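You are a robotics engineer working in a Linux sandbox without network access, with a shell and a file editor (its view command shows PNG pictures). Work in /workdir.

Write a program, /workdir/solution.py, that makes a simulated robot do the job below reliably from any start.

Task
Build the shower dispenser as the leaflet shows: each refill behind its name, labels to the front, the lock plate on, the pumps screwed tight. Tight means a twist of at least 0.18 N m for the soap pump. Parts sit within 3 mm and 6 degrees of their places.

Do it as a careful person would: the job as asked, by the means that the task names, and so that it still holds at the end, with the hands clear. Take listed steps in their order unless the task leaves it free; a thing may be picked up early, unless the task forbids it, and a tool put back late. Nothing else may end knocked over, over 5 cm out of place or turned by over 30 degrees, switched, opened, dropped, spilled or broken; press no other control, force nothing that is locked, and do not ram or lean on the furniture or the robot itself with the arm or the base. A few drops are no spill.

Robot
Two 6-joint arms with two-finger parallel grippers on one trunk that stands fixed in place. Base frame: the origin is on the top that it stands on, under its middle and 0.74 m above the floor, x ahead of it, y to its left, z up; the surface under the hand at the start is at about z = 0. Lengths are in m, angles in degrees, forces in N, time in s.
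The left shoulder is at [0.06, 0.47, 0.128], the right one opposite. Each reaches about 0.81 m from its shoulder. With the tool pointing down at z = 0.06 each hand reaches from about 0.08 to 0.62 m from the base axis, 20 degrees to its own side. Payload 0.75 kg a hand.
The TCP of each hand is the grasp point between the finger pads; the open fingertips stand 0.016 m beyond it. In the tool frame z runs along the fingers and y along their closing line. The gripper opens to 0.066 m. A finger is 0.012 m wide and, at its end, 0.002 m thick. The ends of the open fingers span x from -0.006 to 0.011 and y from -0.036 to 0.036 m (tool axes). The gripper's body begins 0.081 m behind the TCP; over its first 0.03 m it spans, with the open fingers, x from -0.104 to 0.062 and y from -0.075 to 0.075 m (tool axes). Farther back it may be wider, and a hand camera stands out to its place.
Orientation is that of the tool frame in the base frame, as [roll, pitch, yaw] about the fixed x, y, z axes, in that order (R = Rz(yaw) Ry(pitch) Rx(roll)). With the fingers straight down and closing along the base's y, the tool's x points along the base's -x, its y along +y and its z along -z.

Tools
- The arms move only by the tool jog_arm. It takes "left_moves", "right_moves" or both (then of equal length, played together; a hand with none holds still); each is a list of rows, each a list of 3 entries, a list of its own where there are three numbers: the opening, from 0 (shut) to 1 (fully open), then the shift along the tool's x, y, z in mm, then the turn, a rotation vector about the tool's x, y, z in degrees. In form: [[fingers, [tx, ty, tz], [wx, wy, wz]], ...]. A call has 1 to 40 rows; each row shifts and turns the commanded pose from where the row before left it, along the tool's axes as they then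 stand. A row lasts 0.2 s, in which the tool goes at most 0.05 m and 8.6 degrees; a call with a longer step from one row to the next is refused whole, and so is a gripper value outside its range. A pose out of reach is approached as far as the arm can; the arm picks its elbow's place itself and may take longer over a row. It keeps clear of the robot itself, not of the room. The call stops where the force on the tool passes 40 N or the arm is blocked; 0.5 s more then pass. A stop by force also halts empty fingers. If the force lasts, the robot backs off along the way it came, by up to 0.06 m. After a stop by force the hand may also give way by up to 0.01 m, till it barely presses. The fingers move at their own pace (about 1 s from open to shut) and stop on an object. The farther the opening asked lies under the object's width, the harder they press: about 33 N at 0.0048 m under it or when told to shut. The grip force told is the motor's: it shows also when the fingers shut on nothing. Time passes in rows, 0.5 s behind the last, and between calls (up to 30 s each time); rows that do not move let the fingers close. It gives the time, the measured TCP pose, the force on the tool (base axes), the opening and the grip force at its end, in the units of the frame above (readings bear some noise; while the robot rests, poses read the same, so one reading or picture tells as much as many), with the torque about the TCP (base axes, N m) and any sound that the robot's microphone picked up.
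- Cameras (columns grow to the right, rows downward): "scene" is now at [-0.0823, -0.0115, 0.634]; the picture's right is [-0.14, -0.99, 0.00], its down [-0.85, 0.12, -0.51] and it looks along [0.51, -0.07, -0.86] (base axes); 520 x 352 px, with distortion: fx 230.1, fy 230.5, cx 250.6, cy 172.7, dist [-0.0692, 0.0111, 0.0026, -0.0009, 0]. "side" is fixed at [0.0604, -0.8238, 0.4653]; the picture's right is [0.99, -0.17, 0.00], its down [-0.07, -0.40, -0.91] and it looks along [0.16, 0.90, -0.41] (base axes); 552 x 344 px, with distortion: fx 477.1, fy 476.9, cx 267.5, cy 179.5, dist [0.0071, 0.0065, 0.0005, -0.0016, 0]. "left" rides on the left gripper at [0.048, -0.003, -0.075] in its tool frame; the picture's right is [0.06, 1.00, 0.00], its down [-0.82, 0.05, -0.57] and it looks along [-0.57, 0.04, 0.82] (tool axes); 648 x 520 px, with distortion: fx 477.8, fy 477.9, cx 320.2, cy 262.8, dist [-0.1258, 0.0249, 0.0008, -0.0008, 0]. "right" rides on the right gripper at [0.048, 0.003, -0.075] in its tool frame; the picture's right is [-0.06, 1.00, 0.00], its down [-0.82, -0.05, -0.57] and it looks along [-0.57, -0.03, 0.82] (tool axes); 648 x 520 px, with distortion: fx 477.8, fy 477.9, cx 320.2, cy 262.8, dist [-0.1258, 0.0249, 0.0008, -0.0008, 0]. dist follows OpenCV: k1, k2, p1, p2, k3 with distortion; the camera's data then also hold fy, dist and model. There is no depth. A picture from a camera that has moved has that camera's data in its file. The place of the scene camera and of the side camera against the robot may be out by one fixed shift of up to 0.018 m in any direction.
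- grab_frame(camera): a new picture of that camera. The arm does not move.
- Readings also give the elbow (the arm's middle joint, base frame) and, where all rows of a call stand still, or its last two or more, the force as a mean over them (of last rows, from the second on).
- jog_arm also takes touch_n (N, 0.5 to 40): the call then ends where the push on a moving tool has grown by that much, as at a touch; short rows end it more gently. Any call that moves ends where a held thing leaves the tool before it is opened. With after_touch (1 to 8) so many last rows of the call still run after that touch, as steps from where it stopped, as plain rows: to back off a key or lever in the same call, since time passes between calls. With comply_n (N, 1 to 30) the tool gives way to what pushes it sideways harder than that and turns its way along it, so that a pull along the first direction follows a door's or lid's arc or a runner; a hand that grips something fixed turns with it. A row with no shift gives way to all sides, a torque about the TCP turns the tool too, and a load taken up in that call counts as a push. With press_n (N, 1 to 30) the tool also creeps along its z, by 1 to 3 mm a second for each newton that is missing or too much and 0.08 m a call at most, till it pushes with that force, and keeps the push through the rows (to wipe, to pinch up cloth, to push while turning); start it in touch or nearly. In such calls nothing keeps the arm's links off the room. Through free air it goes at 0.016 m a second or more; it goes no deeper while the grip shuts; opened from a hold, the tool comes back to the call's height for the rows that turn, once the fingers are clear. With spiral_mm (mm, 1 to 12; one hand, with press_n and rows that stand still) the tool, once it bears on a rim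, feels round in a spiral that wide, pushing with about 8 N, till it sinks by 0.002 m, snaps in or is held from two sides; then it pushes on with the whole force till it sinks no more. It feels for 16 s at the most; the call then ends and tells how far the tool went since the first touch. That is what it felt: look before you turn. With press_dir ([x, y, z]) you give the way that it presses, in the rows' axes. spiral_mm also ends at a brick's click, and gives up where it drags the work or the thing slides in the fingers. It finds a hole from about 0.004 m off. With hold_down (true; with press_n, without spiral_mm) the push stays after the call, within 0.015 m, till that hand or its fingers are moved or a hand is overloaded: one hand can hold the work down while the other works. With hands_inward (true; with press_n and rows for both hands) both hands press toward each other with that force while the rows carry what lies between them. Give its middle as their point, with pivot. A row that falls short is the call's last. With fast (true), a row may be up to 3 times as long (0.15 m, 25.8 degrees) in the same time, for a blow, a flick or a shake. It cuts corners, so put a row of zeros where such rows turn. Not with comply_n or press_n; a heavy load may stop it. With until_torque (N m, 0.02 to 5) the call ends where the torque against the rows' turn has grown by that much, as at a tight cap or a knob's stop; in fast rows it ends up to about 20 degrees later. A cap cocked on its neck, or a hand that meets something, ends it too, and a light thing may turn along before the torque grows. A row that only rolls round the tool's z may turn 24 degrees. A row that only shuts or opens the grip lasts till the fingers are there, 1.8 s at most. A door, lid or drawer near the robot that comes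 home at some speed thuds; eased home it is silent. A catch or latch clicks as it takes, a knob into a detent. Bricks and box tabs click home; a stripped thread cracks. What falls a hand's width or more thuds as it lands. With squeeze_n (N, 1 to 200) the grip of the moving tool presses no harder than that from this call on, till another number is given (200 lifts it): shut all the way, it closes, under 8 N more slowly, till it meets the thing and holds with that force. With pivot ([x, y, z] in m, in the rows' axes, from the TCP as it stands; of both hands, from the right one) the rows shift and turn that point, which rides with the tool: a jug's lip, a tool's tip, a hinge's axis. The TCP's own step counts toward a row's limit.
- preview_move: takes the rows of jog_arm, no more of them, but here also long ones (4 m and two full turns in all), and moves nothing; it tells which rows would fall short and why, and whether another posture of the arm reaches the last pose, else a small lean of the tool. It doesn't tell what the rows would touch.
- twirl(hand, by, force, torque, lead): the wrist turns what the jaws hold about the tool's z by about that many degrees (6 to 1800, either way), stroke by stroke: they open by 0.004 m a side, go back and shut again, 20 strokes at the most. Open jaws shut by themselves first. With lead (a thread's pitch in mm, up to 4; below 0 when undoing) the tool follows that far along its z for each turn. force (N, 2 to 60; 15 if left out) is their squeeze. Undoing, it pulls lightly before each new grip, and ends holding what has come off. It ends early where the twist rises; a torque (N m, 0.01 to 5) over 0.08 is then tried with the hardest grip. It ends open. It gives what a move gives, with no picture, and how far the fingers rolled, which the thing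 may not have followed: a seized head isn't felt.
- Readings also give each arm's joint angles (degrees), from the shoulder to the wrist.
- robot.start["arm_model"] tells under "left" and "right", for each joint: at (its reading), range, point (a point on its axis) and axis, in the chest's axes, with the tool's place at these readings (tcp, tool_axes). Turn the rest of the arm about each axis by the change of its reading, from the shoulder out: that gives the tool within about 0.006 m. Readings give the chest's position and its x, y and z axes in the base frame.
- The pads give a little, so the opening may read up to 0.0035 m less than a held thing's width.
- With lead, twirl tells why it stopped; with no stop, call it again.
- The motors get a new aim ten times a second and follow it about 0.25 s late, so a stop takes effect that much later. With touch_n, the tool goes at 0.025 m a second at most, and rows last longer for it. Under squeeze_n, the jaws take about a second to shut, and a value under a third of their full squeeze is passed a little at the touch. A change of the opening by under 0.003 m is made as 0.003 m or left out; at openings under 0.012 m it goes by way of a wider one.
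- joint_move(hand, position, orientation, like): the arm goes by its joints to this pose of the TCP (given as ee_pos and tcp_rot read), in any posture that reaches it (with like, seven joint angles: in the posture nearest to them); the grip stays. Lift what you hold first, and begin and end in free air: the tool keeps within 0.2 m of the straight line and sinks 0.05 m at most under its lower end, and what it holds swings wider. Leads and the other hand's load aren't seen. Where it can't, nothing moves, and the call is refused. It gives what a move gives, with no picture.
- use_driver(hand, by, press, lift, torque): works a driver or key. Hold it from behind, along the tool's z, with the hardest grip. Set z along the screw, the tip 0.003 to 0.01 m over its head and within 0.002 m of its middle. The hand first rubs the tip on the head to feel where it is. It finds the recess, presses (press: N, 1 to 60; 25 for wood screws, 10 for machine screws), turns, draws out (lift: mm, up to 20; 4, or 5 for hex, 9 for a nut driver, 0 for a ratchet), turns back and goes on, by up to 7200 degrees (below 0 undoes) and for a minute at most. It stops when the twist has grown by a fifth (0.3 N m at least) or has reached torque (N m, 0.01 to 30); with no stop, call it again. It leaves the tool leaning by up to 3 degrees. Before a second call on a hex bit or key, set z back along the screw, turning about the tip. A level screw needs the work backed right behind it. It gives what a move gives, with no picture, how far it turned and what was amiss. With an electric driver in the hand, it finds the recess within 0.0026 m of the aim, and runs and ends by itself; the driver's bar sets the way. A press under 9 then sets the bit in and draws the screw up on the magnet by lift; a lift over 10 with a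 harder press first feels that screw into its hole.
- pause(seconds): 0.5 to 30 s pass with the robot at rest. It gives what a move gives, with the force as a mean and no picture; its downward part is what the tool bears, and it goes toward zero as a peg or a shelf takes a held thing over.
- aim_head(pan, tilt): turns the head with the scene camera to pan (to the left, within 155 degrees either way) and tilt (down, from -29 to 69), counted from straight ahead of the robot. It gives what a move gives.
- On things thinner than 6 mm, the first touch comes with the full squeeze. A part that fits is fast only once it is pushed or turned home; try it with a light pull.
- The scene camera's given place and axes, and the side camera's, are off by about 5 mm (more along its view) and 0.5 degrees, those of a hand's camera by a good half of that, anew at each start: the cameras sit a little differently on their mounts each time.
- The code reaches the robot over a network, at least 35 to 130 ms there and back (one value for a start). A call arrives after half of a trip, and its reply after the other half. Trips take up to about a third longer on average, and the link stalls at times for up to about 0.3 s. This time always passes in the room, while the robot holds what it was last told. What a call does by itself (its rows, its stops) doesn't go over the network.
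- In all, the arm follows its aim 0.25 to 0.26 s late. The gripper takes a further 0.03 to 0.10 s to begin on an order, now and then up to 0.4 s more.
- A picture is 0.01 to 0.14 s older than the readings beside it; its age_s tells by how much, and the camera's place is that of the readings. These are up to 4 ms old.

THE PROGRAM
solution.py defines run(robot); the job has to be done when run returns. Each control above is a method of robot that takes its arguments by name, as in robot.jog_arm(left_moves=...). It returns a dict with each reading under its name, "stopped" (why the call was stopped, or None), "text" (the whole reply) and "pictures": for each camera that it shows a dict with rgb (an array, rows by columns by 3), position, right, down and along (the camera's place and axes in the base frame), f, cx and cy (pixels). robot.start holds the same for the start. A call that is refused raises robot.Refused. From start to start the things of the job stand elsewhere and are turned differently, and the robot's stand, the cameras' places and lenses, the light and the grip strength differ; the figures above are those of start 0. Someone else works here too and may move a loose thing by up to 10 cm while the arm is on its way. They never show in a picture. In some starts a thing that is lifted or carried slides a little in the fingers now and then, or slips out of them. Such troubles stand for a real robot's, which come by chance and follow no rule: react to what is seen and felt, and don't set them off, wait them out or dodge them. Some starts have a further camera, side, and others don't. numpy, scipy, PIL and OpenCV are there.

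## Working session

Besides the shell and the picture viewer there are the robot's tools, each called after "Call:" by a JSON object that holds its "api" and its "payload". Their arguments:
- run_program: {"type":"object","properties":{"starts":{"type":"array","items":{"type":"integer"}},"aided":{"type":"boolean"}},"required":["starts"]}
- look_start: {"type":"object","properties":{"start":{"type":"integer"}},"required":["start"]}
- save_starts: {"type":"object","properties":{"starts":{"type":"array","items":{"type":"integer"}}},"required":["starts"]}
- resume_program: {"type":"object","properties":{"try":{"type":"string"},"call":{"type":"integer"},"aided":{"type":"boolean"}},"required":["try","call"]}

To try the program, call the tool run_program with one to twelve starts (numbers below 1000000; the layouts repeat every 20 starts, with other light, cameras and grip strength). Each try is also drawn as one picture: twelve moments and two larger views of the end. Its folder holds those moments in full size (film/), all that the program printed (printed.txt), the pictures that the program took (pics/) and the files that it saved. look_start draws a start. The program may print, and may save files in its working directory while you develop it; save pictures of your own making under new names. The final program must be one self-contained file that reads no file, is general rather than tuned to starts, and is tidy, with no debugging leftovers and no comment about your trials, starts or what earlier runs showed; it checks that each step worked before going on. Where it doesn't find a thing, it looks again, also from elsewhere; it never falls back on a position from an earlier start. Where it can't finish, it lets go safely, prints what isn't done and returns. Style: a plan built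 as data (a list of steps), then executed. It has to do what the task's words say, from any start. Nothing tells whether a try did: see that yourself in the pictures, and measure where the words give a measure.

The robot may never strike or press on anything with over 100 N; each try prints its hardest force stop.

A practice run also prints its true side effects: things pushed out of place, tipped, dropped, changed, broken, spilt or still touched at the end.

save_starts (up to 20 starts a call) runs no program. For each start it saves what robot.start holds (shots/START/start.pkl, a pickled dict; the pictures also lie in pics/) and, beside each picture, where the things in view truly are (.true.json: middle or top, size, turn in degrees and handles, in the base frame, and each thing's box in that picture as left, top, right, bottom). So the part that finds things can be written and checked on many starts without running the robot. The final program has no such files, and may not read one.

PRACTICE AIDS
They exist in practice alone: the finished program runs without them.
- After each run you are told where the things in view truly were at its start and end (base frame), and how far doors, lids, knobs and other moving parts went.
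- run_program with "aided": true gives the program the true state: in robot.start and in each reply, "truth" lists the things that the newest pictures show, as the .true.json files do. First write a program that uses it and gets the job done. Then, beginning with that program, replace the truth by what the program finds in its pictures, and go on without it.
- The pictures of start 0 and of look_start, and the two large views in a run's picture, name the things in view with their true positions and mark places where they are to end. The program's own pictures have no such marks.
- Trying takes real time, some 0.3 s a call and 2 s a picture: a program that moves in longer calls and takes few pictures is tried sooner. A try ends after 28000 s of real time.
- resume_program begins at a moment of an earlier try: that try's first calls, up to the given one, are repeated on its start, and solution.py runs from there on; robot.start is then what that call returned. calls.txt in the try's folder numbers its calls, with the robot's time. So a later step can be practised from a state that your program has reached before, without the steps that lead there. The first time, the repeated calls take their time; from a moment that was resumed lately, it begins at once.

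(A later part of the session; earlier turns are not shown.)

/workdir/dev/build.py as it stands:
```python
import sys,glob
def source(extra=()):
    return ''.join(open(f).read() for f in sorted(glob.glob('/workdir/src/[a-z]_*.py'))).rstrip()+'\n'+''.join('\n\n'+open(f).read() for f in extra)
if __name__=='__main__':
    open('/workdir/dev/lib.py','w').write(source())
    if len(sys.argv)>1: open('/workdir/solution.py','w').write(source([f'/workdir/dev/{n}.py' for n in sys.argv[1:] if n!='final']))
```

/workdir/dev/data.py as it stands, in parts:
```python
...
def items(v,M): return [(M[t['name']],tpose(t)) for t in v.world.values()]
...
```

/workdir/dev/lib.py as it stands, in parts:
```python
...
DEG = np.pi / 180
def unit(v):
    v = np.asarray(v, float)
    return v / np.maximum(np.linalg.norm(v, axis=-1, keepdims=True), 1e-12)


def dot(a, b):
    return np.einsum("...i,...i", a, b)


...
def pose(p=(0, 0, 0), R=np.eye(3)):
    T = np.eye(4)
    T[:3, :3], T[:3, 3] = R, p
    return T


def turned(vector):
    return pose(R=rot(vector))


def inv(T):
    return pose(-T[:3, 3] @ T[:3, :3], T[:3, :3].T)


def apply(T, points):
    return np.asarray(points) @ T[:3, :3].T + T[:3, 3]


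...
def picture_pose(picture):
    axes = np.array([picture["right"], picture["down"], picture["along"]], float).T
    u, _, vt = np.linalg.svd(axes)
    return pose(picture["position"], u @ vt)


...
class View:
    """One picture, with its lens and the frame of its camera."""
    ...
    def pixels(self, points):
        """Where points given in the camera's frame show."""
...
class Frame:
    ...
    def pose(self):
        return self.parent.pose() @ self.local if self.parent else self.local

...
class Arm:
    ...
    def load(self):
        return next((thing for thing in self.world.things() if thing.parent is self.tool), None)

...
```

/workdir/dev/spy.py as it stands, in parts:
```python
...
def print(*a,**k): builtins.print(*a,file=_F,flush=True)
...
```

Call:
{"api": "run_program", "payload": {"starts": [300,301,302,303,304,305,306,307,308,309,310,311]}}

```text
start 300: the program ran to its end; ended at 916 s after 566 calls; force stops 0; side effects: none; picture: runs/036_start300/film.png
truly, at the start (base frame, m): dispenser holder middle [0.342, -0.083, 0.07], turned 81.0 degrees; shampoo refill middle [0.343, 0.152, 0.06], turned 67.0 degrees; conditioner refill middle [0.23, 0.263, 0.06], turned 62.0 degrees; body wash refill middle [0.16, 0.169, 0.06], turned -78.0 degrees; lock plate middle [0.171, -0.106, 0.019], turned -107.0 degrees; soap pump middle [0.144, -0.336, 0.07], turned -9.0 degrees; soap pump middle [0.207, -0.346, 0.07], turned -9.0 degrees; soap pump middle [0.273, -0.356, 0.07], turned -9.0 degrees; pump stand middle [0.209, -0.338, 0.037], turned -99.0 degrees; leaflet middle [0.539, -0.061, 0.133], turned -87.0 degrees; plate rest middle [0.171, -0.106, 0.008], turned -107.0 degrees
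truly, at the end (base frame, m): dispenser holder middle [0.342, -0.082, 0.07], turned 81.0 degrees; shampoo refill middle [0.33, -0.161, 0.074], turned 79.0 degrees; conditioner refill middle [0.343, -0.082, 0.074], turned 82.0 degrees; body wash refill middle [0.355, -0.004, 0.074], turned 82.0 degrees; lock plate middle [0.342, -0.083, 0.117], turned -99.0 degrees; soap pump middle [0.336, -0.163, 0.104], turned 81.0 degrees; soap pump middle [0.349, -0.086, 0.104], turned 59.0 degrees; soap pump middle [0.362, -0.005, 0.104], turned 82.0 degrees; pump stand middle [0.209, -0.338, 0.037], turned -99.0 degrees; plate rest middle [0.171, -0.106, 0.008], turned -107.0 degrees; leaflet middle [0.539, -0.061, 0.133], turned -87.0 degrees
The body wash pump is screwed on by 728 degrees, with 0.46 N m.
The conditioner pump is screwed on by 749 degrees, with 0.62 N m.
The shampoo pump is screwed on by 728 degrees, with 0.38 N m.
The dispenser is built.

start 301: the program ran to its end; ended at 1055 s after 693 calls; force stops 0; side effects: none; picture: runs/036_start301/film.png
truly, at the start (base frame, m): dispenser holder middle [0.397, -0.069, 0.07], turned 105.0 degrees; shampoo refill middle [0.389, 0.162, 0.06], turned -103.0 degrees; conditioner refill middle [0.324, 0.255, 0.06], turned -127.0 degrees; body wash refill middle [0.208, 0.122, 0.06], turned -76.0 degrees; lock plate middle [0.24, -0.097, 0.019], turned -82.0 degrees; soap pump middle [0.172, -0.327, 0.07], turned -11.0 degrees; soap pump middle [0.235, -0.339, 0.07], turned -11.0 degrees; soap pump middle [0.3, -0.351, 0.07], turned -11.0 degrees; pump stand middle [0.237, -0.331, 0.037], turned -101.0 degrees; plate rest middle [0.24, -0.097, 0.008], turned -82.0 degrees; leaflet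 middle [0.638, 0.036, 0.133], turned -95.0 degrees
truly, at the end (base frame, m): dispenser holder middle [0.397, -0.069, 0.07], turned 105.0 degrees; shampoo refill middle [0.418, -0.146, 0.074], turned 103.0 degrees; conditioner refill middle [0.397, -0.069, 0.074], turned 103.0 degrees; body wash refill middle [0.376, 0.008, 0.074], turned 104.0 degrees; lock plate middle [0.398, -0.069, 0.117], turned 105.0 degrees; soap pump middle [0.424, -0.145, 0.104], turned 105.0 degrees; soap pump middle [0.403, -0.067, 0.104], turned 105.0 degrees; soap pump middle [0.383, 0.008, 0.104], turned 89.0 degrees; pump stand middle [0.237, -0.333, 0.037], turned -101.0 degrees; plate rest middle [0.24, -0.097, 0.008], turned -82.0 degrees
The body wash pump is screwed on by 744 degrees, with 0.45 N m.
The conditioner pump is screwed on by 727 degrees, with 0.31 N m.
The shampoo pump is screwed on by 727 degrees, with 0.33 N m.
The dispenser is built.

start 302: the program ran to its end; ended at 865 s after 535 calls; force stops 0; side effects: none; picture: runs/036_start302/film.png
truly, at the start (base frame, m): dispenser holder middle [0.294, -0.037, 0.07], turned -69.0 degrees; shampoo refill middle [0.355, 0.219, 0.06], turned -98.0 degrees; conditioner refill middle [0.247, 0.323, 0.06], turned 10.0 degrees; body wash refill middle [0.218, 0.175, 0.06], turned 180.0 degrees; lock plate middle [0.132, -0.034, 0.019], turned -96.0 degrees; soap pump middle [0.16, -0.262, 0.07], turned -11.0 degrees; soap pump middle [0.223, -0.275, 0.07], turned -12.0 degrees; soap pump middle [0.288, -0.288, 0.07], turned -12.0 degrees; leaflet middle [0.532, 0.057, 0.133], turned -89.0 degrees; pump stand middle [0.226, -0.267, 0.037], turned -102.0 degrees; plate rest middle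 [0.132, -0.034, 0.008], turned -96.0 degrees
truly, at the end (base frame, m): dispenser holder middle [0.294, -0.037, 0.07], turned -69.0 degrees; shampoo refill middle [0.265, 0.037, 0.074], turned -70.0 degrees; conditioner refill middle [0.294, -0.037, 0.074], turned -71.0 degrees; body wash refill middle [0.322, -0.112, 0.074], turned -69.0 degrees; lock plate middle [0.294, -0.037, 0.117], turned -69.0 degrees; soap pump middle [0.316, -0.114, 0.104], turned -71.0 degrees; soap pump middle [0.288, -0.04, 0.104], turned -69.0 degrees; soap pump middle [0.259, 0.035, 0.104], turned -68.0 degrees; pump stand middle [0.223, -0.27, 0.037], turned -101.0 degrees; leaflet middle [0.532, 0.057, 0.133], turned -89.0 degrees
The shampoo pump is screwed on by 727 degrees, with 0.44 N m.
The conditioner pump is screwed on by 728 degrees, with 0.40 N m.
The body wash pump is screwed on by 730 degrees, with 0.65 N m.
The dispenser is built.

start 303: the program ran to its end; ended at 921 s after 561 calls; force stops 0; side effects: none; picture: runs/036_start303/film.png
truly, at the start (base frame, m): dispenser holder middle [0.385, -0.108, 0.07], turned -85.0 degrees; shampoo refill middle [0.338, 0.151, 0.06], turned 82.0 degrees; conditioner refill middle [0.239, 0.338, 0.06], turned 25.0 degrees; body wash refill middle [0.249, 0.128, 0.06], turned -58.0 degrees; lock plate middle [0.198, -0.072, 0.019], turned -62.0 degrees; soap pump middle [0.191, -0.347, 0.07], turned 7.0 degrees; soap pump middle [0.255, -0.34, 0.07], turned 7.0 degrees; soap pump middle [0.321, -0.332, 0.07], turned 7.0 degrees; pump stand middle [0.255, -0.331, 0.037], turned -83.0 degrees; plate rest middle [0.198, -0.072, 0.008], turned -62.0 degrees; leaflet middle [0.573, -0.096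, 0.133], turned -84.0 degrees
truly, at the end (base frame, m): dispenser holder middle [0.385, -0.108, 0.07], turned -85.0 degrees; shampoo refill middle [0.378, -0.028, 0.074], turned -86.0 degrees; conditioner refill middle [0.386, -0.108, 0.074], turned -87.0 degrees; body wash refill middle [0.392, -0.187, 0.074], turned -87.0 degrees; lock plate middle [0.386, -0.108, 0.117], turned 95.0 degrees; soap pump middle [0.385, -0.188, 0.104], turned -86.0 degrees; soap pump middle [0.372, -0.029, 0.104], turned -84.0 degrees; soap pump middle [0.379, -0.108, 0.104], turned -86.0 degrees; pump stand middle [0.254, -0.332, 0.037], turned -83.0 degrees; leaflet middle [0.573, -0.096, 0.133], turned -84.0 degrees; plate rest middle [0.198, -0.072, 0.008], turned -62.0 degrees
The shampoo pump is screwed on by 728 degrees, with 0.39 N m.
The conditioner pump is screwed on by 729 degrees, with 0.44 N m.
The body wash pump is screwed on by 729 degrees, with 0.34 N m.
The dispenser is built.

start 304: the program ran to its end; ended at 975 s after 594 calls; force stops 0; side effects: none; picture: runs/036_start304/film.png
truly, at the start (base frame, m): dispenser holder middle [0.379, -0.006, 0.07], turned -104.0 degrees; shampoo refill middle [0.45, 0.247, 0.06], turned -105.0 degrees; conditioner refill middle [0.432, 0.339, 0.06], turned -106.0 degrees; body wash refill middle [0.242, 0.259, 0.06], turned 20.0 degrees; lock plate middle [0.194, 0.021, 0.019], turned -97.0 degrees; soap pump middle [0.246, -0.251, 0.07], turned -14.0 degrees; soap pump middle [0.309, -0.266, 0.07], turned -14.0 degrees; soap pump middle [0.373, -0.282, 0.07], turned -14.0 degrees; pump stand middle [0.311, -0.259, 0.037], turned -104.0 degrees; leaflet middle [0.613, 0.157, 0.133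], turned -86.0 degrees; plate rest middle [0.194, 0.021, 0.008], turned -97.0 degrees
truly, at the end (base frame, m): dispenser holder middle [0.379, -0.006, 0.07], turned -104.0 degrees; shampoo refill middle [0.398, 0.072, 0.074], turned -106.0 degrees; conditioner refill middle [0.378, -0.005, 0.074], turned -104.0 degrees; body wash refill middle [0.359, -0.083, 0.074], turned -105.0 degrees; lock plate middle [0.379, -0.006, 0.117], turned -104.0 degrees; soap pump middle [0.392, 0.074, 0.104], turned -105.0 degrees; soap pump middle [0.352, -0.082, 0.104], turned -104.0 degrees; soap pump middle [0.373, -0.001, 0.104], turned -122.0 degrees; pump stand middle [0.31, -0.261, 0.037], turned -104.0 degrees; leaflet middle [0.613, 0.157, 0.133], turned -86.0 degrees
The shampoo pump is screwed on by 729 degrees, with 0.45 N m.
The conditioner pump is screwed on by 745 degrees, with 0.59 N m.
The body wash pump is screwed on by 727 degrees, with 0.38 N m.
The dispenser is built.

start 305: the program ran to its end; ended at 970 s after 564 calls; force stops 0; side effects: none; picture: runs/036_start305/film.png
truly, at the start (base frame, m): dispenser holder middle [0.24, 0.003, 0.07], turned 72.0 degrees; shampoo refill middle [0.216, 0.25, 0.06], turned 0.0 degrees; conditioner refill middle [0.215, 0.331, 0.06], turned -75.0 degrees; body wash refill middle [0.014, 0.17, 0.06], turned -100.0 degrees; lock plate middle [0.101, 0.018, 0.019], turned -93.0 degrees; soap pump middle [0.08, -0.233, 0.07], turned 6.0 degrees; soap pump middle [0.143, -0.226, 0.07], turned 6.0 degrees; soap pump middle [0.209, -0.219, 0.07], turned 6.0 degrees; leaflet middle [0.467, 0.048, 0.133], turned -93.0 degrees; pump stand middle [0.143, -0.218, 0.037], turned -84.0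 degrees; plate rest middle [0.101, 0.018, 0.008], turned -93.0 degrees
truly, at the end (base frame, m): dispenser holder middle [0.24, 0.003, 0.07], turned 72.0 degrees; shampoo refill middle [0.215, -0.073, 0.074], turned 70.0 degrees; conditioner refill middle [0.24, 0.003, 0.074], turned 70.0 degrees; body wash refill middle [0.266, 0.079, 0.074], turned 70.0 degrees; lock plate middle [0.241, 0.002, 0.117], turned -108.0 degrees; soap pump middle [0.272, 0.077, 0.104], turned 71.0 degrees; soap pump middle [0.246, -0.001, 0.104], turned 55.0 degrees; soap pump middle [0.222, -0.075, 0.104], turned 72.0 degrees; pump stand middle [0.143, -0.22, 0.037], turned -84.0 degrees; leaflet middle [0.467, 0.048, 0.133], turned -93.0 degrees
The body wash pump is screwed on by 730 degrees, with 0.50 N m.
The conditioner pump is screwed on by 744 degrees, with 0.36 N m.
The shampoo pump is screwed on by 727 degrees, with 0.36 N m.
The dispenser is built.

start 306: the program ran to its end; ended at 982 s after 601 calls; force stops 0; side effects: none; picture: runs/036_start306/film.png
truly, at the start (base frame, m): dispenser holder middle [0.351, -0.079, 0.07], turned -96.0 degrees; shampoo refill middle [0.407, 0.166, 0.06], turned 2.0 degrees; conditioner refill middle [0.371, 0.271, 0.06], turned -75.0 degrees; body wash refill middle [0.27, 0.185, 0.06], turned -120.0 degrees; lock plate middle [0.234, -0.015, 0.019], turned -83.0 degrees; soap pump middle [0.281, -0.345, 0.07], turned 5.0 degrees; soap pump middle [0.345, -0.339, 0.07], turned 5.0 degrees; soap pump middle [0.411, -0.333, 0.07], turned 5.0 degrees; pump stand middle [0.345, -0.331, 0.037], turned -85.0 degrees; plate rest middle [0.234, -0.015, 0.008], turned -83.0 degrees; leaflet middle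 [0.622, -0.108, 0.133], turned -94.0 degrees
truly, at the end (base frame, m): dispenser holder middle [0.351, -0.079, 0.07], turned -96.0 degrees; shampoo refill middle [0.359, 0.001, 0.074], turned -97.0 degrees; conditioner refill middle [0.351, -0.079, 0.074], turned -98.0 degrees; body wash refill middle [0.342, -0.158, 0.074], turned -96.0 degrees; lock plate middle [0.351, -0.079, 0.117], turned -96.0 degrees; soap pump middle [0.344, -0.078, 0.104], turned -96.0 degrees; soap pump middle [0.353, 0.001, 0.104], turned -96.0 degrees; soap pump middle [0.335, -0.157, 0.104], turned -95.0 degrees; pump stand middle [0.344, -0.332, 0.037], turned -85.0 degrees; leaflet middle [0.622, -0.108, 0.133], turned -94.0 degrees
put the shampoo behind its name: the shampoo slipped out of the fingers
The shampoo pump is screwed on by 729 degrees, with 0.44 N m.
The conditioner pump is screwed on by 728 degrees, with 0.35 N m.
The body wash pump is screwed on by 728 degrees, with 0.36 N m.
The dispenser is built.

start 307: the program ran to its end; ended at 925 s after 567 calls; force stops 0; side effects: none; picture: runs/036_start307/film.png
truly, at the start (base frame, m): dispenser holder middle [0.363, 0.008, 0.07], turned 103.0 degrees; shampoo refill middle [0.468, 0.231, 0.06], turned 163.0 degrees; conditioner refill middle [0.355, 0.342, 0.06], turned -75.0 degrees; body wash refill middle [0.236, 0.242, 0.06], turned -117.0 degrees; lock plate middle [0.23, -0.005, 0.019], turned -85.0 degrees; soap pump middle [0.299, -0.301, 0.07], turned 0.0 degrees; soap pump middle [0.363, -0.301, 0.07], turned 0.0 degrees; soap pump middle [0.43, -0.302, 0.07], turned 0.0 degrees; pump stand middle [0.364, -0.293, 0.037], turned -90.0 degrees; plate rest middle [0.23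, -0.005, 0.008], turned -85.0 degrees; leaflet middle [0.625, -0.045, 0.133], turned -88.0 degrees
truly, at the end (base frame, m): dispenser holder middle [0.363, 0.008, 0.07], turned 103.0 degrees; shampoo refill middle [0.381, -0.071, 0.074], turned 102.0 degrees; conditioner refill middle [0.363, 0.008, 0.074], turned 102.0 degrees; body wash refill middle [0.345, 0.086, 0.074], turned 104.0 degrees; lock plate middle [0.364, 0.007, 0.117], turned -77.0 degrees; soap pump middle [0.352, 0.086, 0.104], turned 93.0 degrees; soap pump middle [0.37, 0.009, 0.104], turned 102.0 degrees; soap pump middle [0.388, -0.071, 0.104], turned 85.0 degrees; pump stand middle [0.363, -0.295, 0.037], turned -90.0 degrees
The body wash pump is screwed on by 739 degrees, with 0.78 N m.
The conditioner pump is screwed on by 728 degrees, with 0.47 N m.
The shampoo pump is screwed on by 745 degrees, with 0.63 N m.
The dispenser is built.

start 308: the program ran to its end; ended at 890 s after 525 calls; force stops 0; side effects: none; picture: runs/036_start308/film.png
truly, at the start (base frame, m): dispenser holder middle [0.374, 0.03, 0.07], turned -95.0 degrees; shampoo refill middle [0.382, 0.249, 0.06], turned -89.0 degrees; conditioner refill middle [0.386, 0.406, 0.06], turned -32.0 degrees; body wash refill middle [0.296, 0.297, 0.06], turned 154.0 degrees; lock plate middle [0.215, 0.103, 0.019], turned -76.0 degrees; soap pump middle [0.323, -0.236, 0.07], turned -3.0 degrees; soap pump middle [0.387, -0.239, 0.07], turned -3.0 degrees; soap pump middle [0.453, -0.243, 0.07], turned -3.0 degrees; plate rest middle [0.215, 0.103, 0.008], turned -76.0 degrees; pump stand middle [0.388, -0.231, 0.037], turned -93.0 degrees; leaflet middle [0.599, 0.159, 0.133], turned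 -80.0 degrees
truly, at the end (base frame, m): dispenser holder middle [0.374, 0.03, 0.07], turned -95.0 degrees; shampoo refill middle [0.38, 0.11, 0.074], turned -96.0 degrees; conditioner refill middle [0.374, 0.03, 0.074], turned -96.0 degrees; body wash refill middle [0.367, -0.05, 0.074], turned -96.0 degrees; lock plate middle [0.374, 0.03, 0.117], turned 85.0 degrees; soap pump middle [0.374, 0.11, 0.104], turned -95.0 degrees; soap pump middle [0.36, -0.049, 0.104], turned -96.0 degrees; soap pump middle [0.367, 0.03, 0.104], turned -93.0 degrees; pump stand middle [0.387, -0.233, 0.037], turned -93.0 degrees; leaflet middle [0.599, 0.159, 0.133], turned -80.0 degrees; plate rest middle [0.215, 0.102, 0.008], turned -76.0 degrees
The shampoo pump is screwed on by 728 degrees, with 0.33 N m.
The conditioner pump is screwed on by 727 degrees, with 0.32 N m.
The body wash pump is screwed on by 729 degrees, with 0.38 N m.
The dispenser is built.

start 309: the program ran to its end; ended at 887 s after 532 calls; force stops 0; side effects: none; picture: runs/036_start309/film.png
truly, at the start (base frame, m): dispenser holder middle [0.32, 0.032, 0.07], turned 83.0 degrees; shampoo refill middle [0.406, 0.222, 0.06], turned 94.0 degrees; conditioner refill middle [0.354, 0.33, 0.06], turned -119.0 degrees; body wash refill middle [0.296, 0.237, 0.06], turned -70.0 degrees; lock plate middle [0.14, 0.061, 0.019], turned -79.0 degrees; soap pump middle [0.158, -0.247, 0.07], turned 2.0 degrees; soap pump middle [0.222, -0.245, 0.07], turned 2.0 degrees; soap pump middle [0.288, -0.243, 0.07], turned 2.0 degrees; pump stand middle [0.222, -0.237, 0.037], turned -88.0 degrees; plate rest middle [0.14, 0.061, 0.008], turned -79.0 degrees; leaflet middle [0.59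, 0.115, 0.133], turned -85.0 degrees
truly, at the end (base frame, m): dispenser holder middle [0.32, 0.032, 0.07], turned 83.0 degrees; shampoo refill middle [0.311, -0.047, 0.074], turned 82.0 degrees; conditioner refill middle [0.32, 0.032, 0.074], turned 82.0 degrees; body wash refill middle [0.33, 0.111, 0.074], turned 82.0 degrees; lock plate middle [0.32, 0.033, 0.117], turned 83.0 degrees; soap pump middle [0.336, 0.11, 0.104], turned 84.0 degrees; soap pump middle [0.318, -0.048, 0.104], turned 84.0 degrees; soap pump middle [0.327, 0.029, 0.104], turned 68.0 degrees; pump stand middle [0.221, -0.24, 0.037], turned -89.0 degrees; leaflet middle [0.59, 0.115, 0.133], turned -85.0 degrees
The body wash pump is screwed on by 727 degrees, with 0.36 N m.
The conditioner pump is screwed on by 744 degrees, with 0.49 N m.
The shampoo pump is screwed on by 728 degrees, with 0.33 N m.
The dispenser is built.

start 310: the program ran to its end; ended at 966 s after 575 calls; force stops 0; side effects: none; picture: runs/036_start310/film.png
truly, at the start (base frame, m): dispenser holder middle [0.327, -0.021, 0.07], turned -109.0 degrees; shampoo refill middle [0.368, 0.225, 0.06], turned -108.0 degrees; conditioner refill middle [0.233, 0.294, 0.06], turned 41.0 degrees; body wash refill middle [0.287, 0.192, 0.06], turned -88.0 degrees; lock plate middle [0.158, -0.001, 0.019], turned -84.0 degrees; soap pump middle [0.267, -0.307, 0.07], turned 27.0 degrees; soap pump middle [0.324, -0.278, 0.07], turned 27.0 degrees; soap pump middle [0.383, -0.248, 0.07], turned 27.0 degrees; pump stand middle [0.321, -0.27, 0.037], turned -63.0 degrees; plate rest middle [0.158, -0.001, 0.008], turned -84.0 degrees; leaflet middle [0.591, -0.025, 0.133], turned -83.0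 degrees
truly, at the end (base frame, m): dispenser holder middle [0.327, -0.021, 0.07], turned -109.0 degrees; shampoo refill middle [0.354, 0.054, 0.074], turned -111.0 degrees; conditioner refill middle [0.327, -0.021, 0.074], turned -111.0 degrees; body wash refill middle [0.301, -0.097, 0.074], turned -110.0 degrees; lock plate middle [0.328, -0.021, 0.117], turned 71.0 degrees; soap pump middle [0.348, 0.058, 0.104], turned -126.0 degrees; soap pump middle [0.321, -0.019, 0.104], turned -109.0 degrees; soap pump middle [0.294, -0.095, 0.104], turned -109.0 degrees; pump stand middle [0.319, -0.271, 0.037], turned -63.0 degrees
read the names: the names can't be read
The shampoo pump is screwed on by 745 degrees, with 0.50 N m.
The conditioner pump is screwed on by 727 degrees, with 0.33 N m.
The body wash pump is screwed on by 728 degrees, with 0.33 N m.
The dispenser is built.

start 311: the program ran to its end; ended at 899 s after 526 calls; force stops 0; side effects: none; picture: runs/036_start311/film.png
truly, at the start (base frame, m): dispenser holder middle [0.358, -0.05, 0.07], turned -90.0 degrees; shampoo refill middle [0.396, 0.265, 0.06], turned 11.0 degrees; conditioner refill middle [0.439, 0.371, 0.06], turned 145.0 degrees; body wash refill middle [0.232, 0.204, 0.06], turned -62.0 degrees; lock plate middle [0.211, -0.011, 0.019], turned -71.0 degrees; soap pump middle [0.282, -0.34, 0.07], turned 16.0 degrees; soap pump middle [0.344, -0.322, 0.07], turned 16.0 degrees; soap pump middle [0.407, -0.304, 0.07], turned 16.0 degrees; pump stand middle [0.342, -0.314, 0.037], turned -74.0 degrees; plate rest middle [0.211, -0.011, 0.008], turned -71.0 degrees; leaflet middle [0.61, 0.01, 0.133], turned -79.0 degrees
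truly, at the end (base frame, m): dispenser holder middle [0.358, -0.05, 0.07], turned -90.0 degrees; shampoo refill middle [0.358, 0.03, 0.074], turned -91.0 degrees; conditioner refill middle [0.358, -0.05, 0.074], turned -92.0 degrees; body wash refill middle [0.359, -0.13, 0.074], turned -90.0 degrees; lock plate middle [0.358, -0.05, 0.117], turned -90.0 degrees; soap pump middle [0.352, -0.13, 0.104], turned -88.0 degrees; soap pump middle [0.351, -0.05, 0.104], turned -90.0 degrees; soap pump middle [0.351, 0.03, 0.104], turned -89.0 degrees; pump stand middle [0.341, -0.315, 0.037], turned -74.0 degrees
The shampoo pump is screwed on by 726 degrees, with 0.33 N m.
The conditioner pump is screwed on by 728 degrees, with 0.30 N m.
The body wash pump is screwed on by 727 degrees, with 0.34 N m.
The dispenser is built.
```

```bash
cd /workdir && ls runs | grep ^036 | tr '\n' ' ' && python dev/build.py && cmp solution.py runs/036_start300/solution.py && echo same && ls start0/pics && ls tmp | head -80 | tr '\n' ' '
```

```text
036_start300 036_start301 036_start302 036_start303 036_start304 036_start305 036_start306 036_start307 036_start308 036_start309 036_start310 036_start311 same
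000_left.json
000_left.png
000_right.json
000_right.png
000_scene.json
000_scene.png
000_side.json
000_side.png
a.png a.txt b.png b.txt bfit.pkl bfit.py catch.pkl d120.png d121.png d122.png d123.png d124.png d125.png d126.png d127.png d128.png d129.png d130.png d131.png d132.png d133.png d134.png d135.png d136.png d137.png d138.png d139.png e.py e1.py e2.py e3.py e4.py e5.py e6.py e7.py gather.py j.py k.py l10.py l10b.py land.py land2.py late.py m.png m1.png m2.png mont.py o1 o2 o3 pev.py pfit.pkl pfit.py plfit.pkl plfit.py q1.py q2.py q3.py q4.py q5.py r17.py r225.py r225b.py routes rt1.py rt2.py rt3.py rt_new.txt rt_old.txt sl.py sl_bottle.txt sl_plate.txt sl_pump.txt slide.py slide2.py slips.py src030 src033 st st.log 
```

View /workdir/runs/036_start300/film.png

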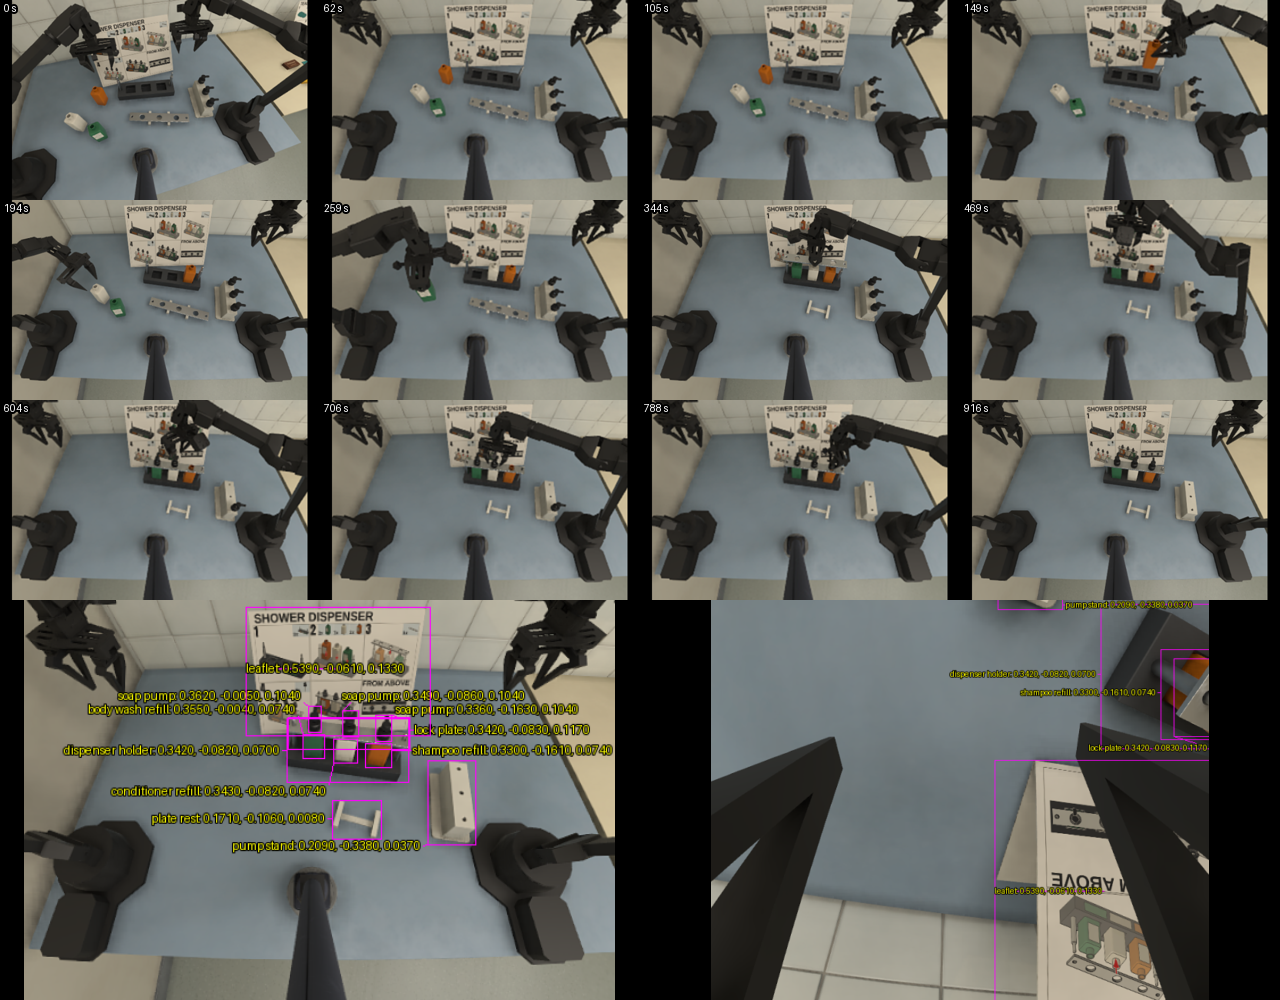

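```bash
cd /workdir && ls runs/036_start300 runs/036_start300/film | tr '\n' ' '; ls runs/036_start300/pics | wc -l; ls runs/036_start300/pics | head -5; ls dev tmp | tr '\n' ' '; ls; ls tmp/*leaf* *leaf* 2>/dev/null
```

```text
runs/036_start300: calls.txt film film.png pics printed.txt solution.py  runs/036_start300/film: 00_0s.png 01_62s.png 02_105s.png 03_149s.png 04_194s.png 05_259s.png 06_344s.png 07_469s.png 08_604s.png 09_706s.png 10_788s.png 11_916s.png 250
000_left.json
000_left.png
000_right.json
000_right.png
000_scene.json
dev: an1.py ba.pkl ba.py base0.py base1.py build.py data.py dbg.py drop.py e1.py e10.py e11.py e2.py e3.py e4.py e5.py e6.py e7.py e8.py e9.py ed.py err.py f1.py f2.pkl f2.py f3.py f4.py f5.py f6.py kin.py kin0.py lib.py lib018.py loose.py mock.py mont.py old ortho.py replay.py sm.py spy.py t1.py t2.py t3.py t4.py t5.py t5b.py t6.py t7.py t8.py t9.py tr.py vis0.py x0.py  tmp: a.png a.txt b.png b.txt bfit.pkl bfit.py catch.pkl d120.png d121.png d122.png d123.png d124.png d125.png d126.png d127.png d128.png d129.png d130.png d131.png d132.png d133.png d134.png d135.png d136.png d137.png d138.png d139.png e.py e1.py e2.py e3.py e4.py e5.py e6.py e7.py gather.py j.py k.py l10.py l10b.py land.py land2.py late.py m.png m1.png m2.png mont.py o1 o2 o3 pev.py pfit.pkl pfit.py plfit.pkl plfit.py q1.py q2.py q3.py q4.py q5.py r17.py r225.py r225b.py routes rt1.py rt2.py rt3.py rt_new.txt rt_old.txt sl.py sl_bottle.txt sl_plate.txt sl_pump.txt slide.py slide2.py slips.py src030 src033 st st.log st1.py st2.py st3.py st4.py st5.py t180.py t205.py t7.txt t7b.txt t8.txt t9a.txt t9b.txt t9c.txt t9d.py t9e.py tw.py views_023_start0.pkl views_023_start11.pkl views_023_start14.pkl views_023_start3.pkl views_023_start5.pkl views_023_start9.pkl yawscan.py z.py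 dev
pics
runs
shots
solution.py
src
start0
tmp
```

View /workdir/start0/pics/000_scene.png

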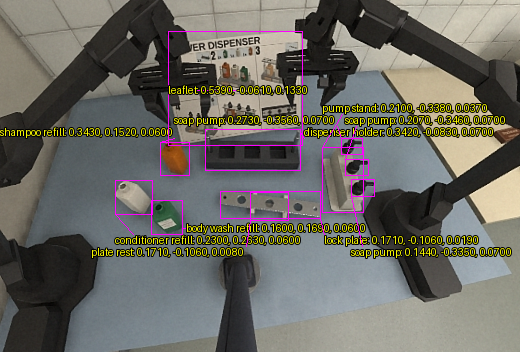

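```bash
cd /workdir && cat dev/ortho.py | head -40; cat runs/036_start300/pics/$(ls runs/036_start300/pics | grep json | sed -n 20p); ls -t runs | tail -20 | tr '\n' ' '; ls runs/*start0*/*.png runs/*start0*/*.jpg 2>/dev/null | grep -v '/v[0-9]' | head -20
```

```text
import sys,pickle,glob; sys.path.insert(0,'/workdir/dev')
from lib import *
def ortho(p,z=0,res=.004,xr=(-.3,1.0),yr=(-.8,.8)):
    v=View(p,None); T=inv(picture_pose(p))
    xs=np.arange(xr[1],xr[0],-res); ys=np.arange(yr[1],yr[0],-res)
    P=np.stack([*np.meshgrid(xs,ys,indexing='ij'),np.full((len(xs),len(ys)),z)],-1)
    px=v.pixels(apply(T,P)).astype(np.float32)
    return cv2.remap(np.asarray(p['rgb'],np.uint8),px,None,cv2.INTER_LINEAR)
if __name__=='__main__':
    ims=[]
    for s in range(100,110):
        L=pickle.load(open(f'/workdir/runs/013_start{s}/log.pkl','rb'))
        ps=[o['pictures']['scene'] for n,k,o in L if n=='grab_frame' and 'scene' in o['pictures']]
        a,b,c=[ortho(p) for p in ps]
        im=np.where(a.any(-1,keepdims=True),a,np.maximum(b,c))[...,::-1].copy()
        for y in (.55,-.55): cv2.line(im,(int((.8-y)/.004),0),(int((.8-y)/.004),400),(0,0,255),1)
        for x in (0,.5,.6,.7): cv2.line(im,(0,int((1-x)/.004)),(400,int((1-x)/.004)),(0,255,255),1)
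        ims.append(im)
    ims+= [np.zeros_like(im)]*2
    cv2.imwrite('/workdir/tmp/m.png',np.vstack([np.hstack(ims[i:i+4]) for i in (0,4,8)]))
{"position": [0.2946, 0.0405, 0.147], "right": [-0.9089, 0.4168, -0.0093], "down": [0.1036, 0.2475, 0.9633], "along": [0.4038, 0.8746, -0.2681], "f": 477.8, "cx": 320.2, "cy": 262.8, "fy": 477.9, "dist": [-0.1258, 0.0249, 0.0008, -0.0008, 0], "model": "radial", "age_s": 0.049}013_start109 013_start102 013_start108 013_start103 013_start105 013_start104 012_start5 011_start5 010_start5 009_start5 008_start5 007_start6 007_start0 006_start0 005_start9 005_start15 005_start2 004_start6 003_start2 002_start15 runs/006_start0/film.png
runs/007_start0/film.png
runs/018_start0/film.png
runs/023_start0/film.png
```

```bash
cd /workdir && export OMP_NUM_THREADS=1 && cat > tmp/leaf.py <<'E'
import sys,glob,json; sys.path.insert(0,'/workdir/dev')
from lib import *
runs={300:((0.539,-0.061,0.133),-87),302:((0.532,0.057,0.133),-89),305:((0.467,0.048,0.133),-93),303:((0.573,-0.096,0.133),-84)}
cands=[]
for s,(mid,yaw) in runs.items():
    L=pose(mid)@turned(Z*yaw*DEG)@turned(X*-30*DEG)
    for f in sorted(glob.glob(f'runs/036_start{s}/pics/*.json')):
        if 'scene' in f or 'side' in f: continue
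        p=json.load(open(f)); T=inv(picture_pose(p))@L
        p['rgb']=np.zeros((520,648,3)); v=View(p,None)
        g=np.array([(x,0,z) for x in np.linspace(0.0,.2,6) for z in np.linspace(-.14,0.02,5)])
        q=apply(T,g); px=v.pixels(q)
        ok=((q[:,2]>.05)&(px>0).all(1)&(px<(648,520)).all(1)).mean()
        face=dot(T[:3,1],unit(q.mean(0)))
        cands.append((ok*face/np.linalg.norm(q.mean(0)),f,T))
cands.sort(key=lambda c:-c[0])
ims=[]
for sc,f,T in cands[:4]:
    p=json.load(open(f)); p['rgb']=cv2.imread(f[:-4]+'png'); v=View(p,None)
    xs=np.arange(-.22,.22,.0006); zs=np.arange(.16,-.16,-.0006)
    P=np.stack(np.broadcast_arrays(xs[None],0,zs[:,None]),-1)
    ims.append(cv2.remap(p['rgb'],v.pixels(apply(T,P)).astype(np.float32),None,cv2.INTER_CUBIC)); print(round(sc,2),f)
cv2.imwrite('tmp/m.png',np.vstack([np.hstack(ims[:2]),np.hstack(ims[2:])]))
E
python tmp/leaf.py
```

```text
3.08 runs/036_start303/pics/595_right.json
2.98 runs/036_start303/pics/574_right.json
2.95 runs/036_start300/pics/557_right.json
2.76 runs/036_start305/pics/462_right.json
```

View /workdir/tmp/m.png

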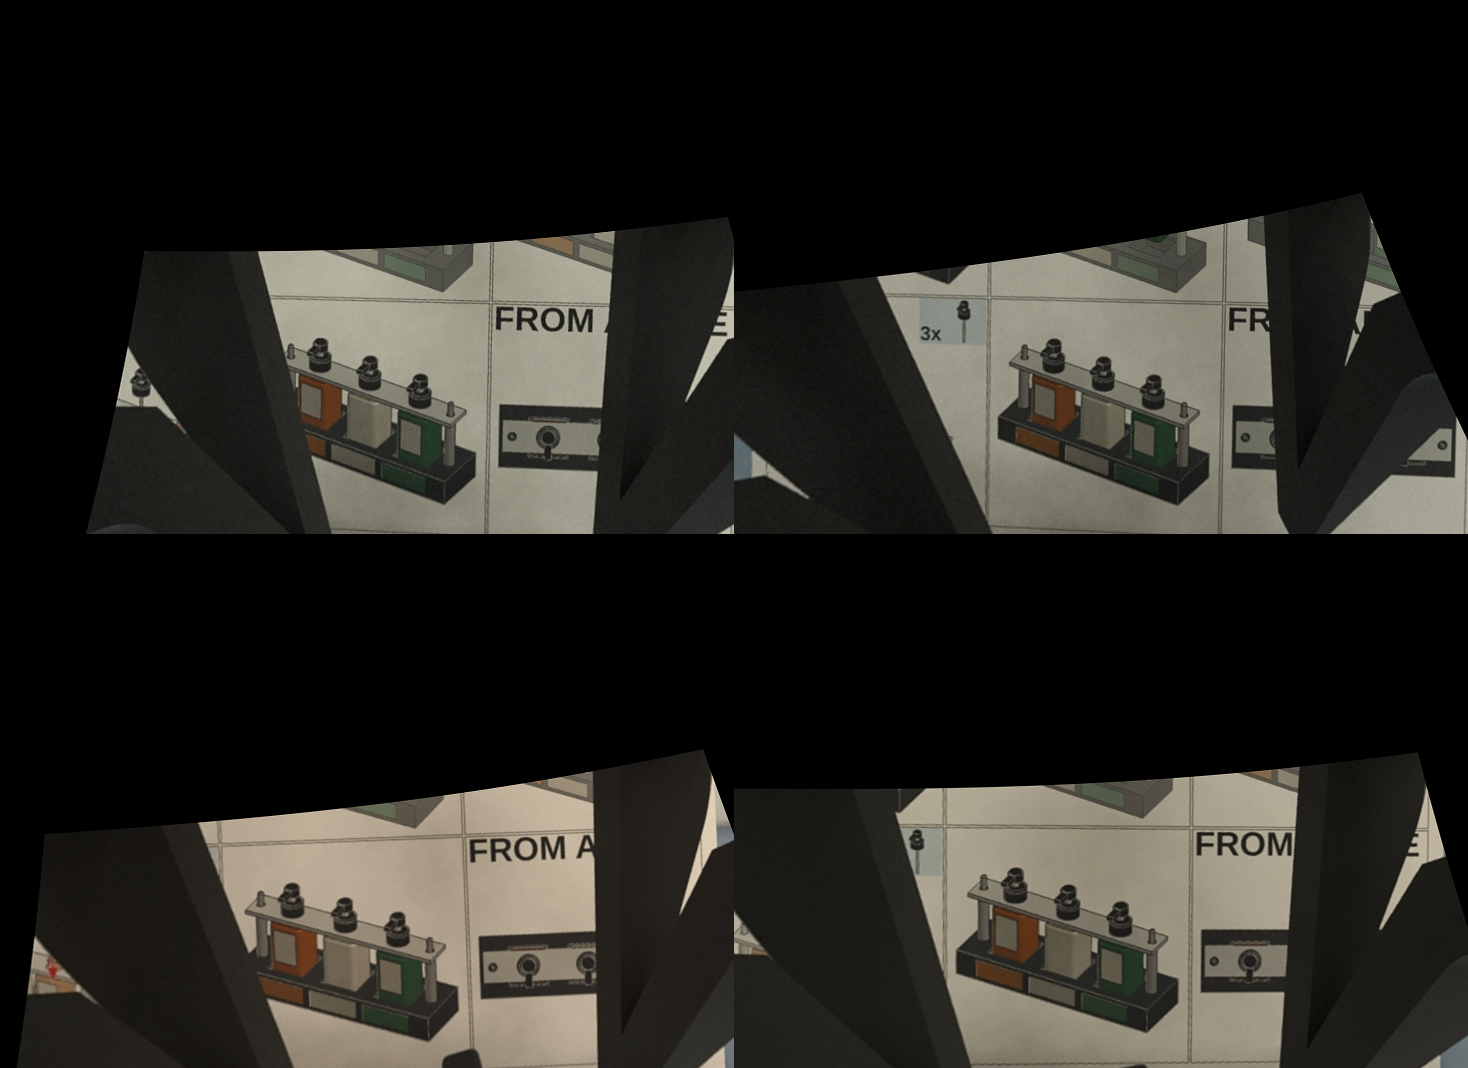

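```bash
cd /workdir && for r in 026 027 028 029 030 031 032 033 034 035 036; do echo -n "$r: "; cat runs/${r}_start*/printed.txt 2>/dev/null | grep -o 'screwed on by [0-9]*' | awk '{print $4}' | sort -n | tr '\n' ' '; echo; done; ls dev/old | tr '\n' ' '; for a in 029:030 030:031 031:032 032:033 033:034 034:035; do echo "== $a"; diff <(sed -n '/def tighten/,/def review/p' runs/$(ls runs | grep ^${a%:*} | head -1)/solution.py) <(sed -n '/def tighten/,/def review/p' runs/$(ls runs | grep ^${a#*:} | head -1)/solution.py); done; cat tmp/late.py
```

```text
026: 
027: 
028: 
029: 
030: 
031: 
032: 
033: 
034: 
035: 
036: 726 727 727 727 727 727 727 727 727 727 728 728 728 728 728 728 728 728 728 728 728 729 729 729 729 729 730 730 739 744 744 744 745 745 745 749 
020.py 021.py 022.py 023.py 024.py 027.py 028.py 029.py 030.py 031.py 032.py 033.py 034.py 035.py src_023 == 029:030
4c4
<         Gives by how much the twist has grown at most, and whether it is firm at the end.
---
>         Gives whether it is firm at the end.
15,16c15,16
<         thread.drag = drag
<         return max(twists) - drag, firm
---
>         thread.drag, thread.twist = drag, max(twists) - drag
>         return firm
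34c34
<         start, rise, firm = arm.joints.pose(), 0, False
---
>         start, firm, thread.twist = arm.joints.pose(), False, 0
36c36
<             rise, firm = self.tighten(arm, thread, turn, max(left - 5, 12))
---
>             firm = self.tighten(arm, thread, turn, max(left - 5, 12))
39,40c39
<             poses = [pressed] * 3 + [T for _, T in self.helix(pressed, turn, STROKE_STEP)]
<             arm.go(poses, free=False, until_torque=0.3)
---
>             arm.go([pressed] + [T for _, T in self.helix(pressed, turn, STROKE_STEP)], free=False, until_torque=0.3)
48c47
<         thread.tight = abs(after - thread.end) < 6 and (firm or (rise > TIGHT_TWIST and abs(left) < 4))
---
>         thread.tight = abs(after - thread.end) < 6 and (firm or (thread.twist > TIGHT_TWIST and abs(left) < 4))
== 030:031
== 031:032
== 032:033
38,39c38,40
<             pressed = raised(start, -START_PRESS if before < 30 else 0)
<             arm.go([pressed] + [T for _, T in self.helix(pressed, turn, STROKE_STEP)], free=False, until_torque=0.3)
---
>             pressed, slow = (raised(start, -START_PRESS), min(CATCH_TURN, turn)) if before < 30 else (start, 0)
>             way = self.helix(pressed, slow, 0.8) + [at for at in self.helix(pressed, turn, STROKE_STEP) if at[0] > slow]
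>             arm.go([T for _, T in way], free=False, until_torque=0.3)
== 033:034
38,40c38,39
<             pressed, slow = (raised(start, -START_PRESS), min(CATCH_TURN, turn)) if before < 30 else (start, 0)
<             way = self.helix(pressed, slow, 0.8) + [at for at in self.helix(pressed, turn, STROKE_STEP) if at[0] > slow]
<             arm.go([T for _, T in way], free=False, until_torque=0.3)
---
>             pressed = raised(start, -START_PRESS if before < 30 else 0)
>             arm.go([pressed] + [T for _, T in self.helix(pressed, turn, STROKE_STEP)], free=False, until_torque=0.3)
== 034:035
20a21
>         A loose pump is pressed down first, so that its thread takes at once.
38,39c39,42
<             pressed = raised(start, -START_PRESS if before < 30 else 0)
<             arm.go([pressed] + [T for _, T in self.helix(pressed, turn, STROKE_STEP)], free=False, until_torque=0.3)
---
>             if before < 30:
>                 start = raised(start, min(arm.miss(upright_at(pump) @ grasp, PAD)[2], 0) - START_PRESS)
>                 arm.straight(start, free=False)
>             arm.go([T for _, T in self.helix(start, turn, STROKE_STEP)], free=False, until_torque=0.3)
exec(open('/workdir/dev/replay.py').read())
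import re
rows=[]
for d in sorted(glob.glob('/workdir/runs/02[3478]_start*')+glob.glob('/workdir/runs/029_start*')+glob.glob('/workdir/runs/03*_start*')):
    if not os.path.exists(d+'/log.pkl'): continue
    L=pickle.load(open(d+'/log.pkl','rb')); lines=open(d+'/spy.txt').read().split('\n')
    starts=[i for i,l in enumerate(lines) if 'STEP screw the' in l]
    for s in starts:
        n=int(lines[s].split()[0][1:]); end=None
        for l in lines[s+1:]:
            if 'STEP' in l: break
            m=re.search(r'now (\S+) guess.*tight True',l)
            if m: end=int(m[1])
        k=next((i for i in range(n,len(L)) if 'until_torque' in L[i][1]),None)
        if end is None or k is None: continue
        side=[x for x in ('left','right') if x+'_moves' in L[k][1]][0]; p=np.array(L[k-1][2][side+'_ee_pos'])
        def st(i):
            T=L[i][2]['truth']; t=min((t for t in T if t['name']=='soap pump'),key=lambda t:np.linalg.norm((p-t['centre'])[:2]))
            b=min((t for t in T if 'refill' in t['name']),key=lambda t:np.linalg.norm((p-t['centre'])[:2]))
            ax=np.array(t['centre'])-rot(Z*t['yaw']*DEG)@(0,-.0065,0)
            return '%d t%d off%.1f y%d'%(t['centre'][2]*1000,t['tilt'],np.linalg.norm((ax-b['centre'])[:2])*1000,t['yaw']-b['yaw'])
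        try: rows.append((end-728,d.split('/')[-1],k,side[0],st(n),st(k-2),st(k-1),'F',L[k-1][2][side+'_ft_force'][2],L[k][2][side+'_ft_force'][2],L[k-1][2][side+'_finger_force'],'lean %.0f'%(angle_between(tool_reading(L[k-1][2],side)[:3,2],-Z)/DEG)))
        except Exception as e: pass
for r in sorted(rows): print(*r)
```

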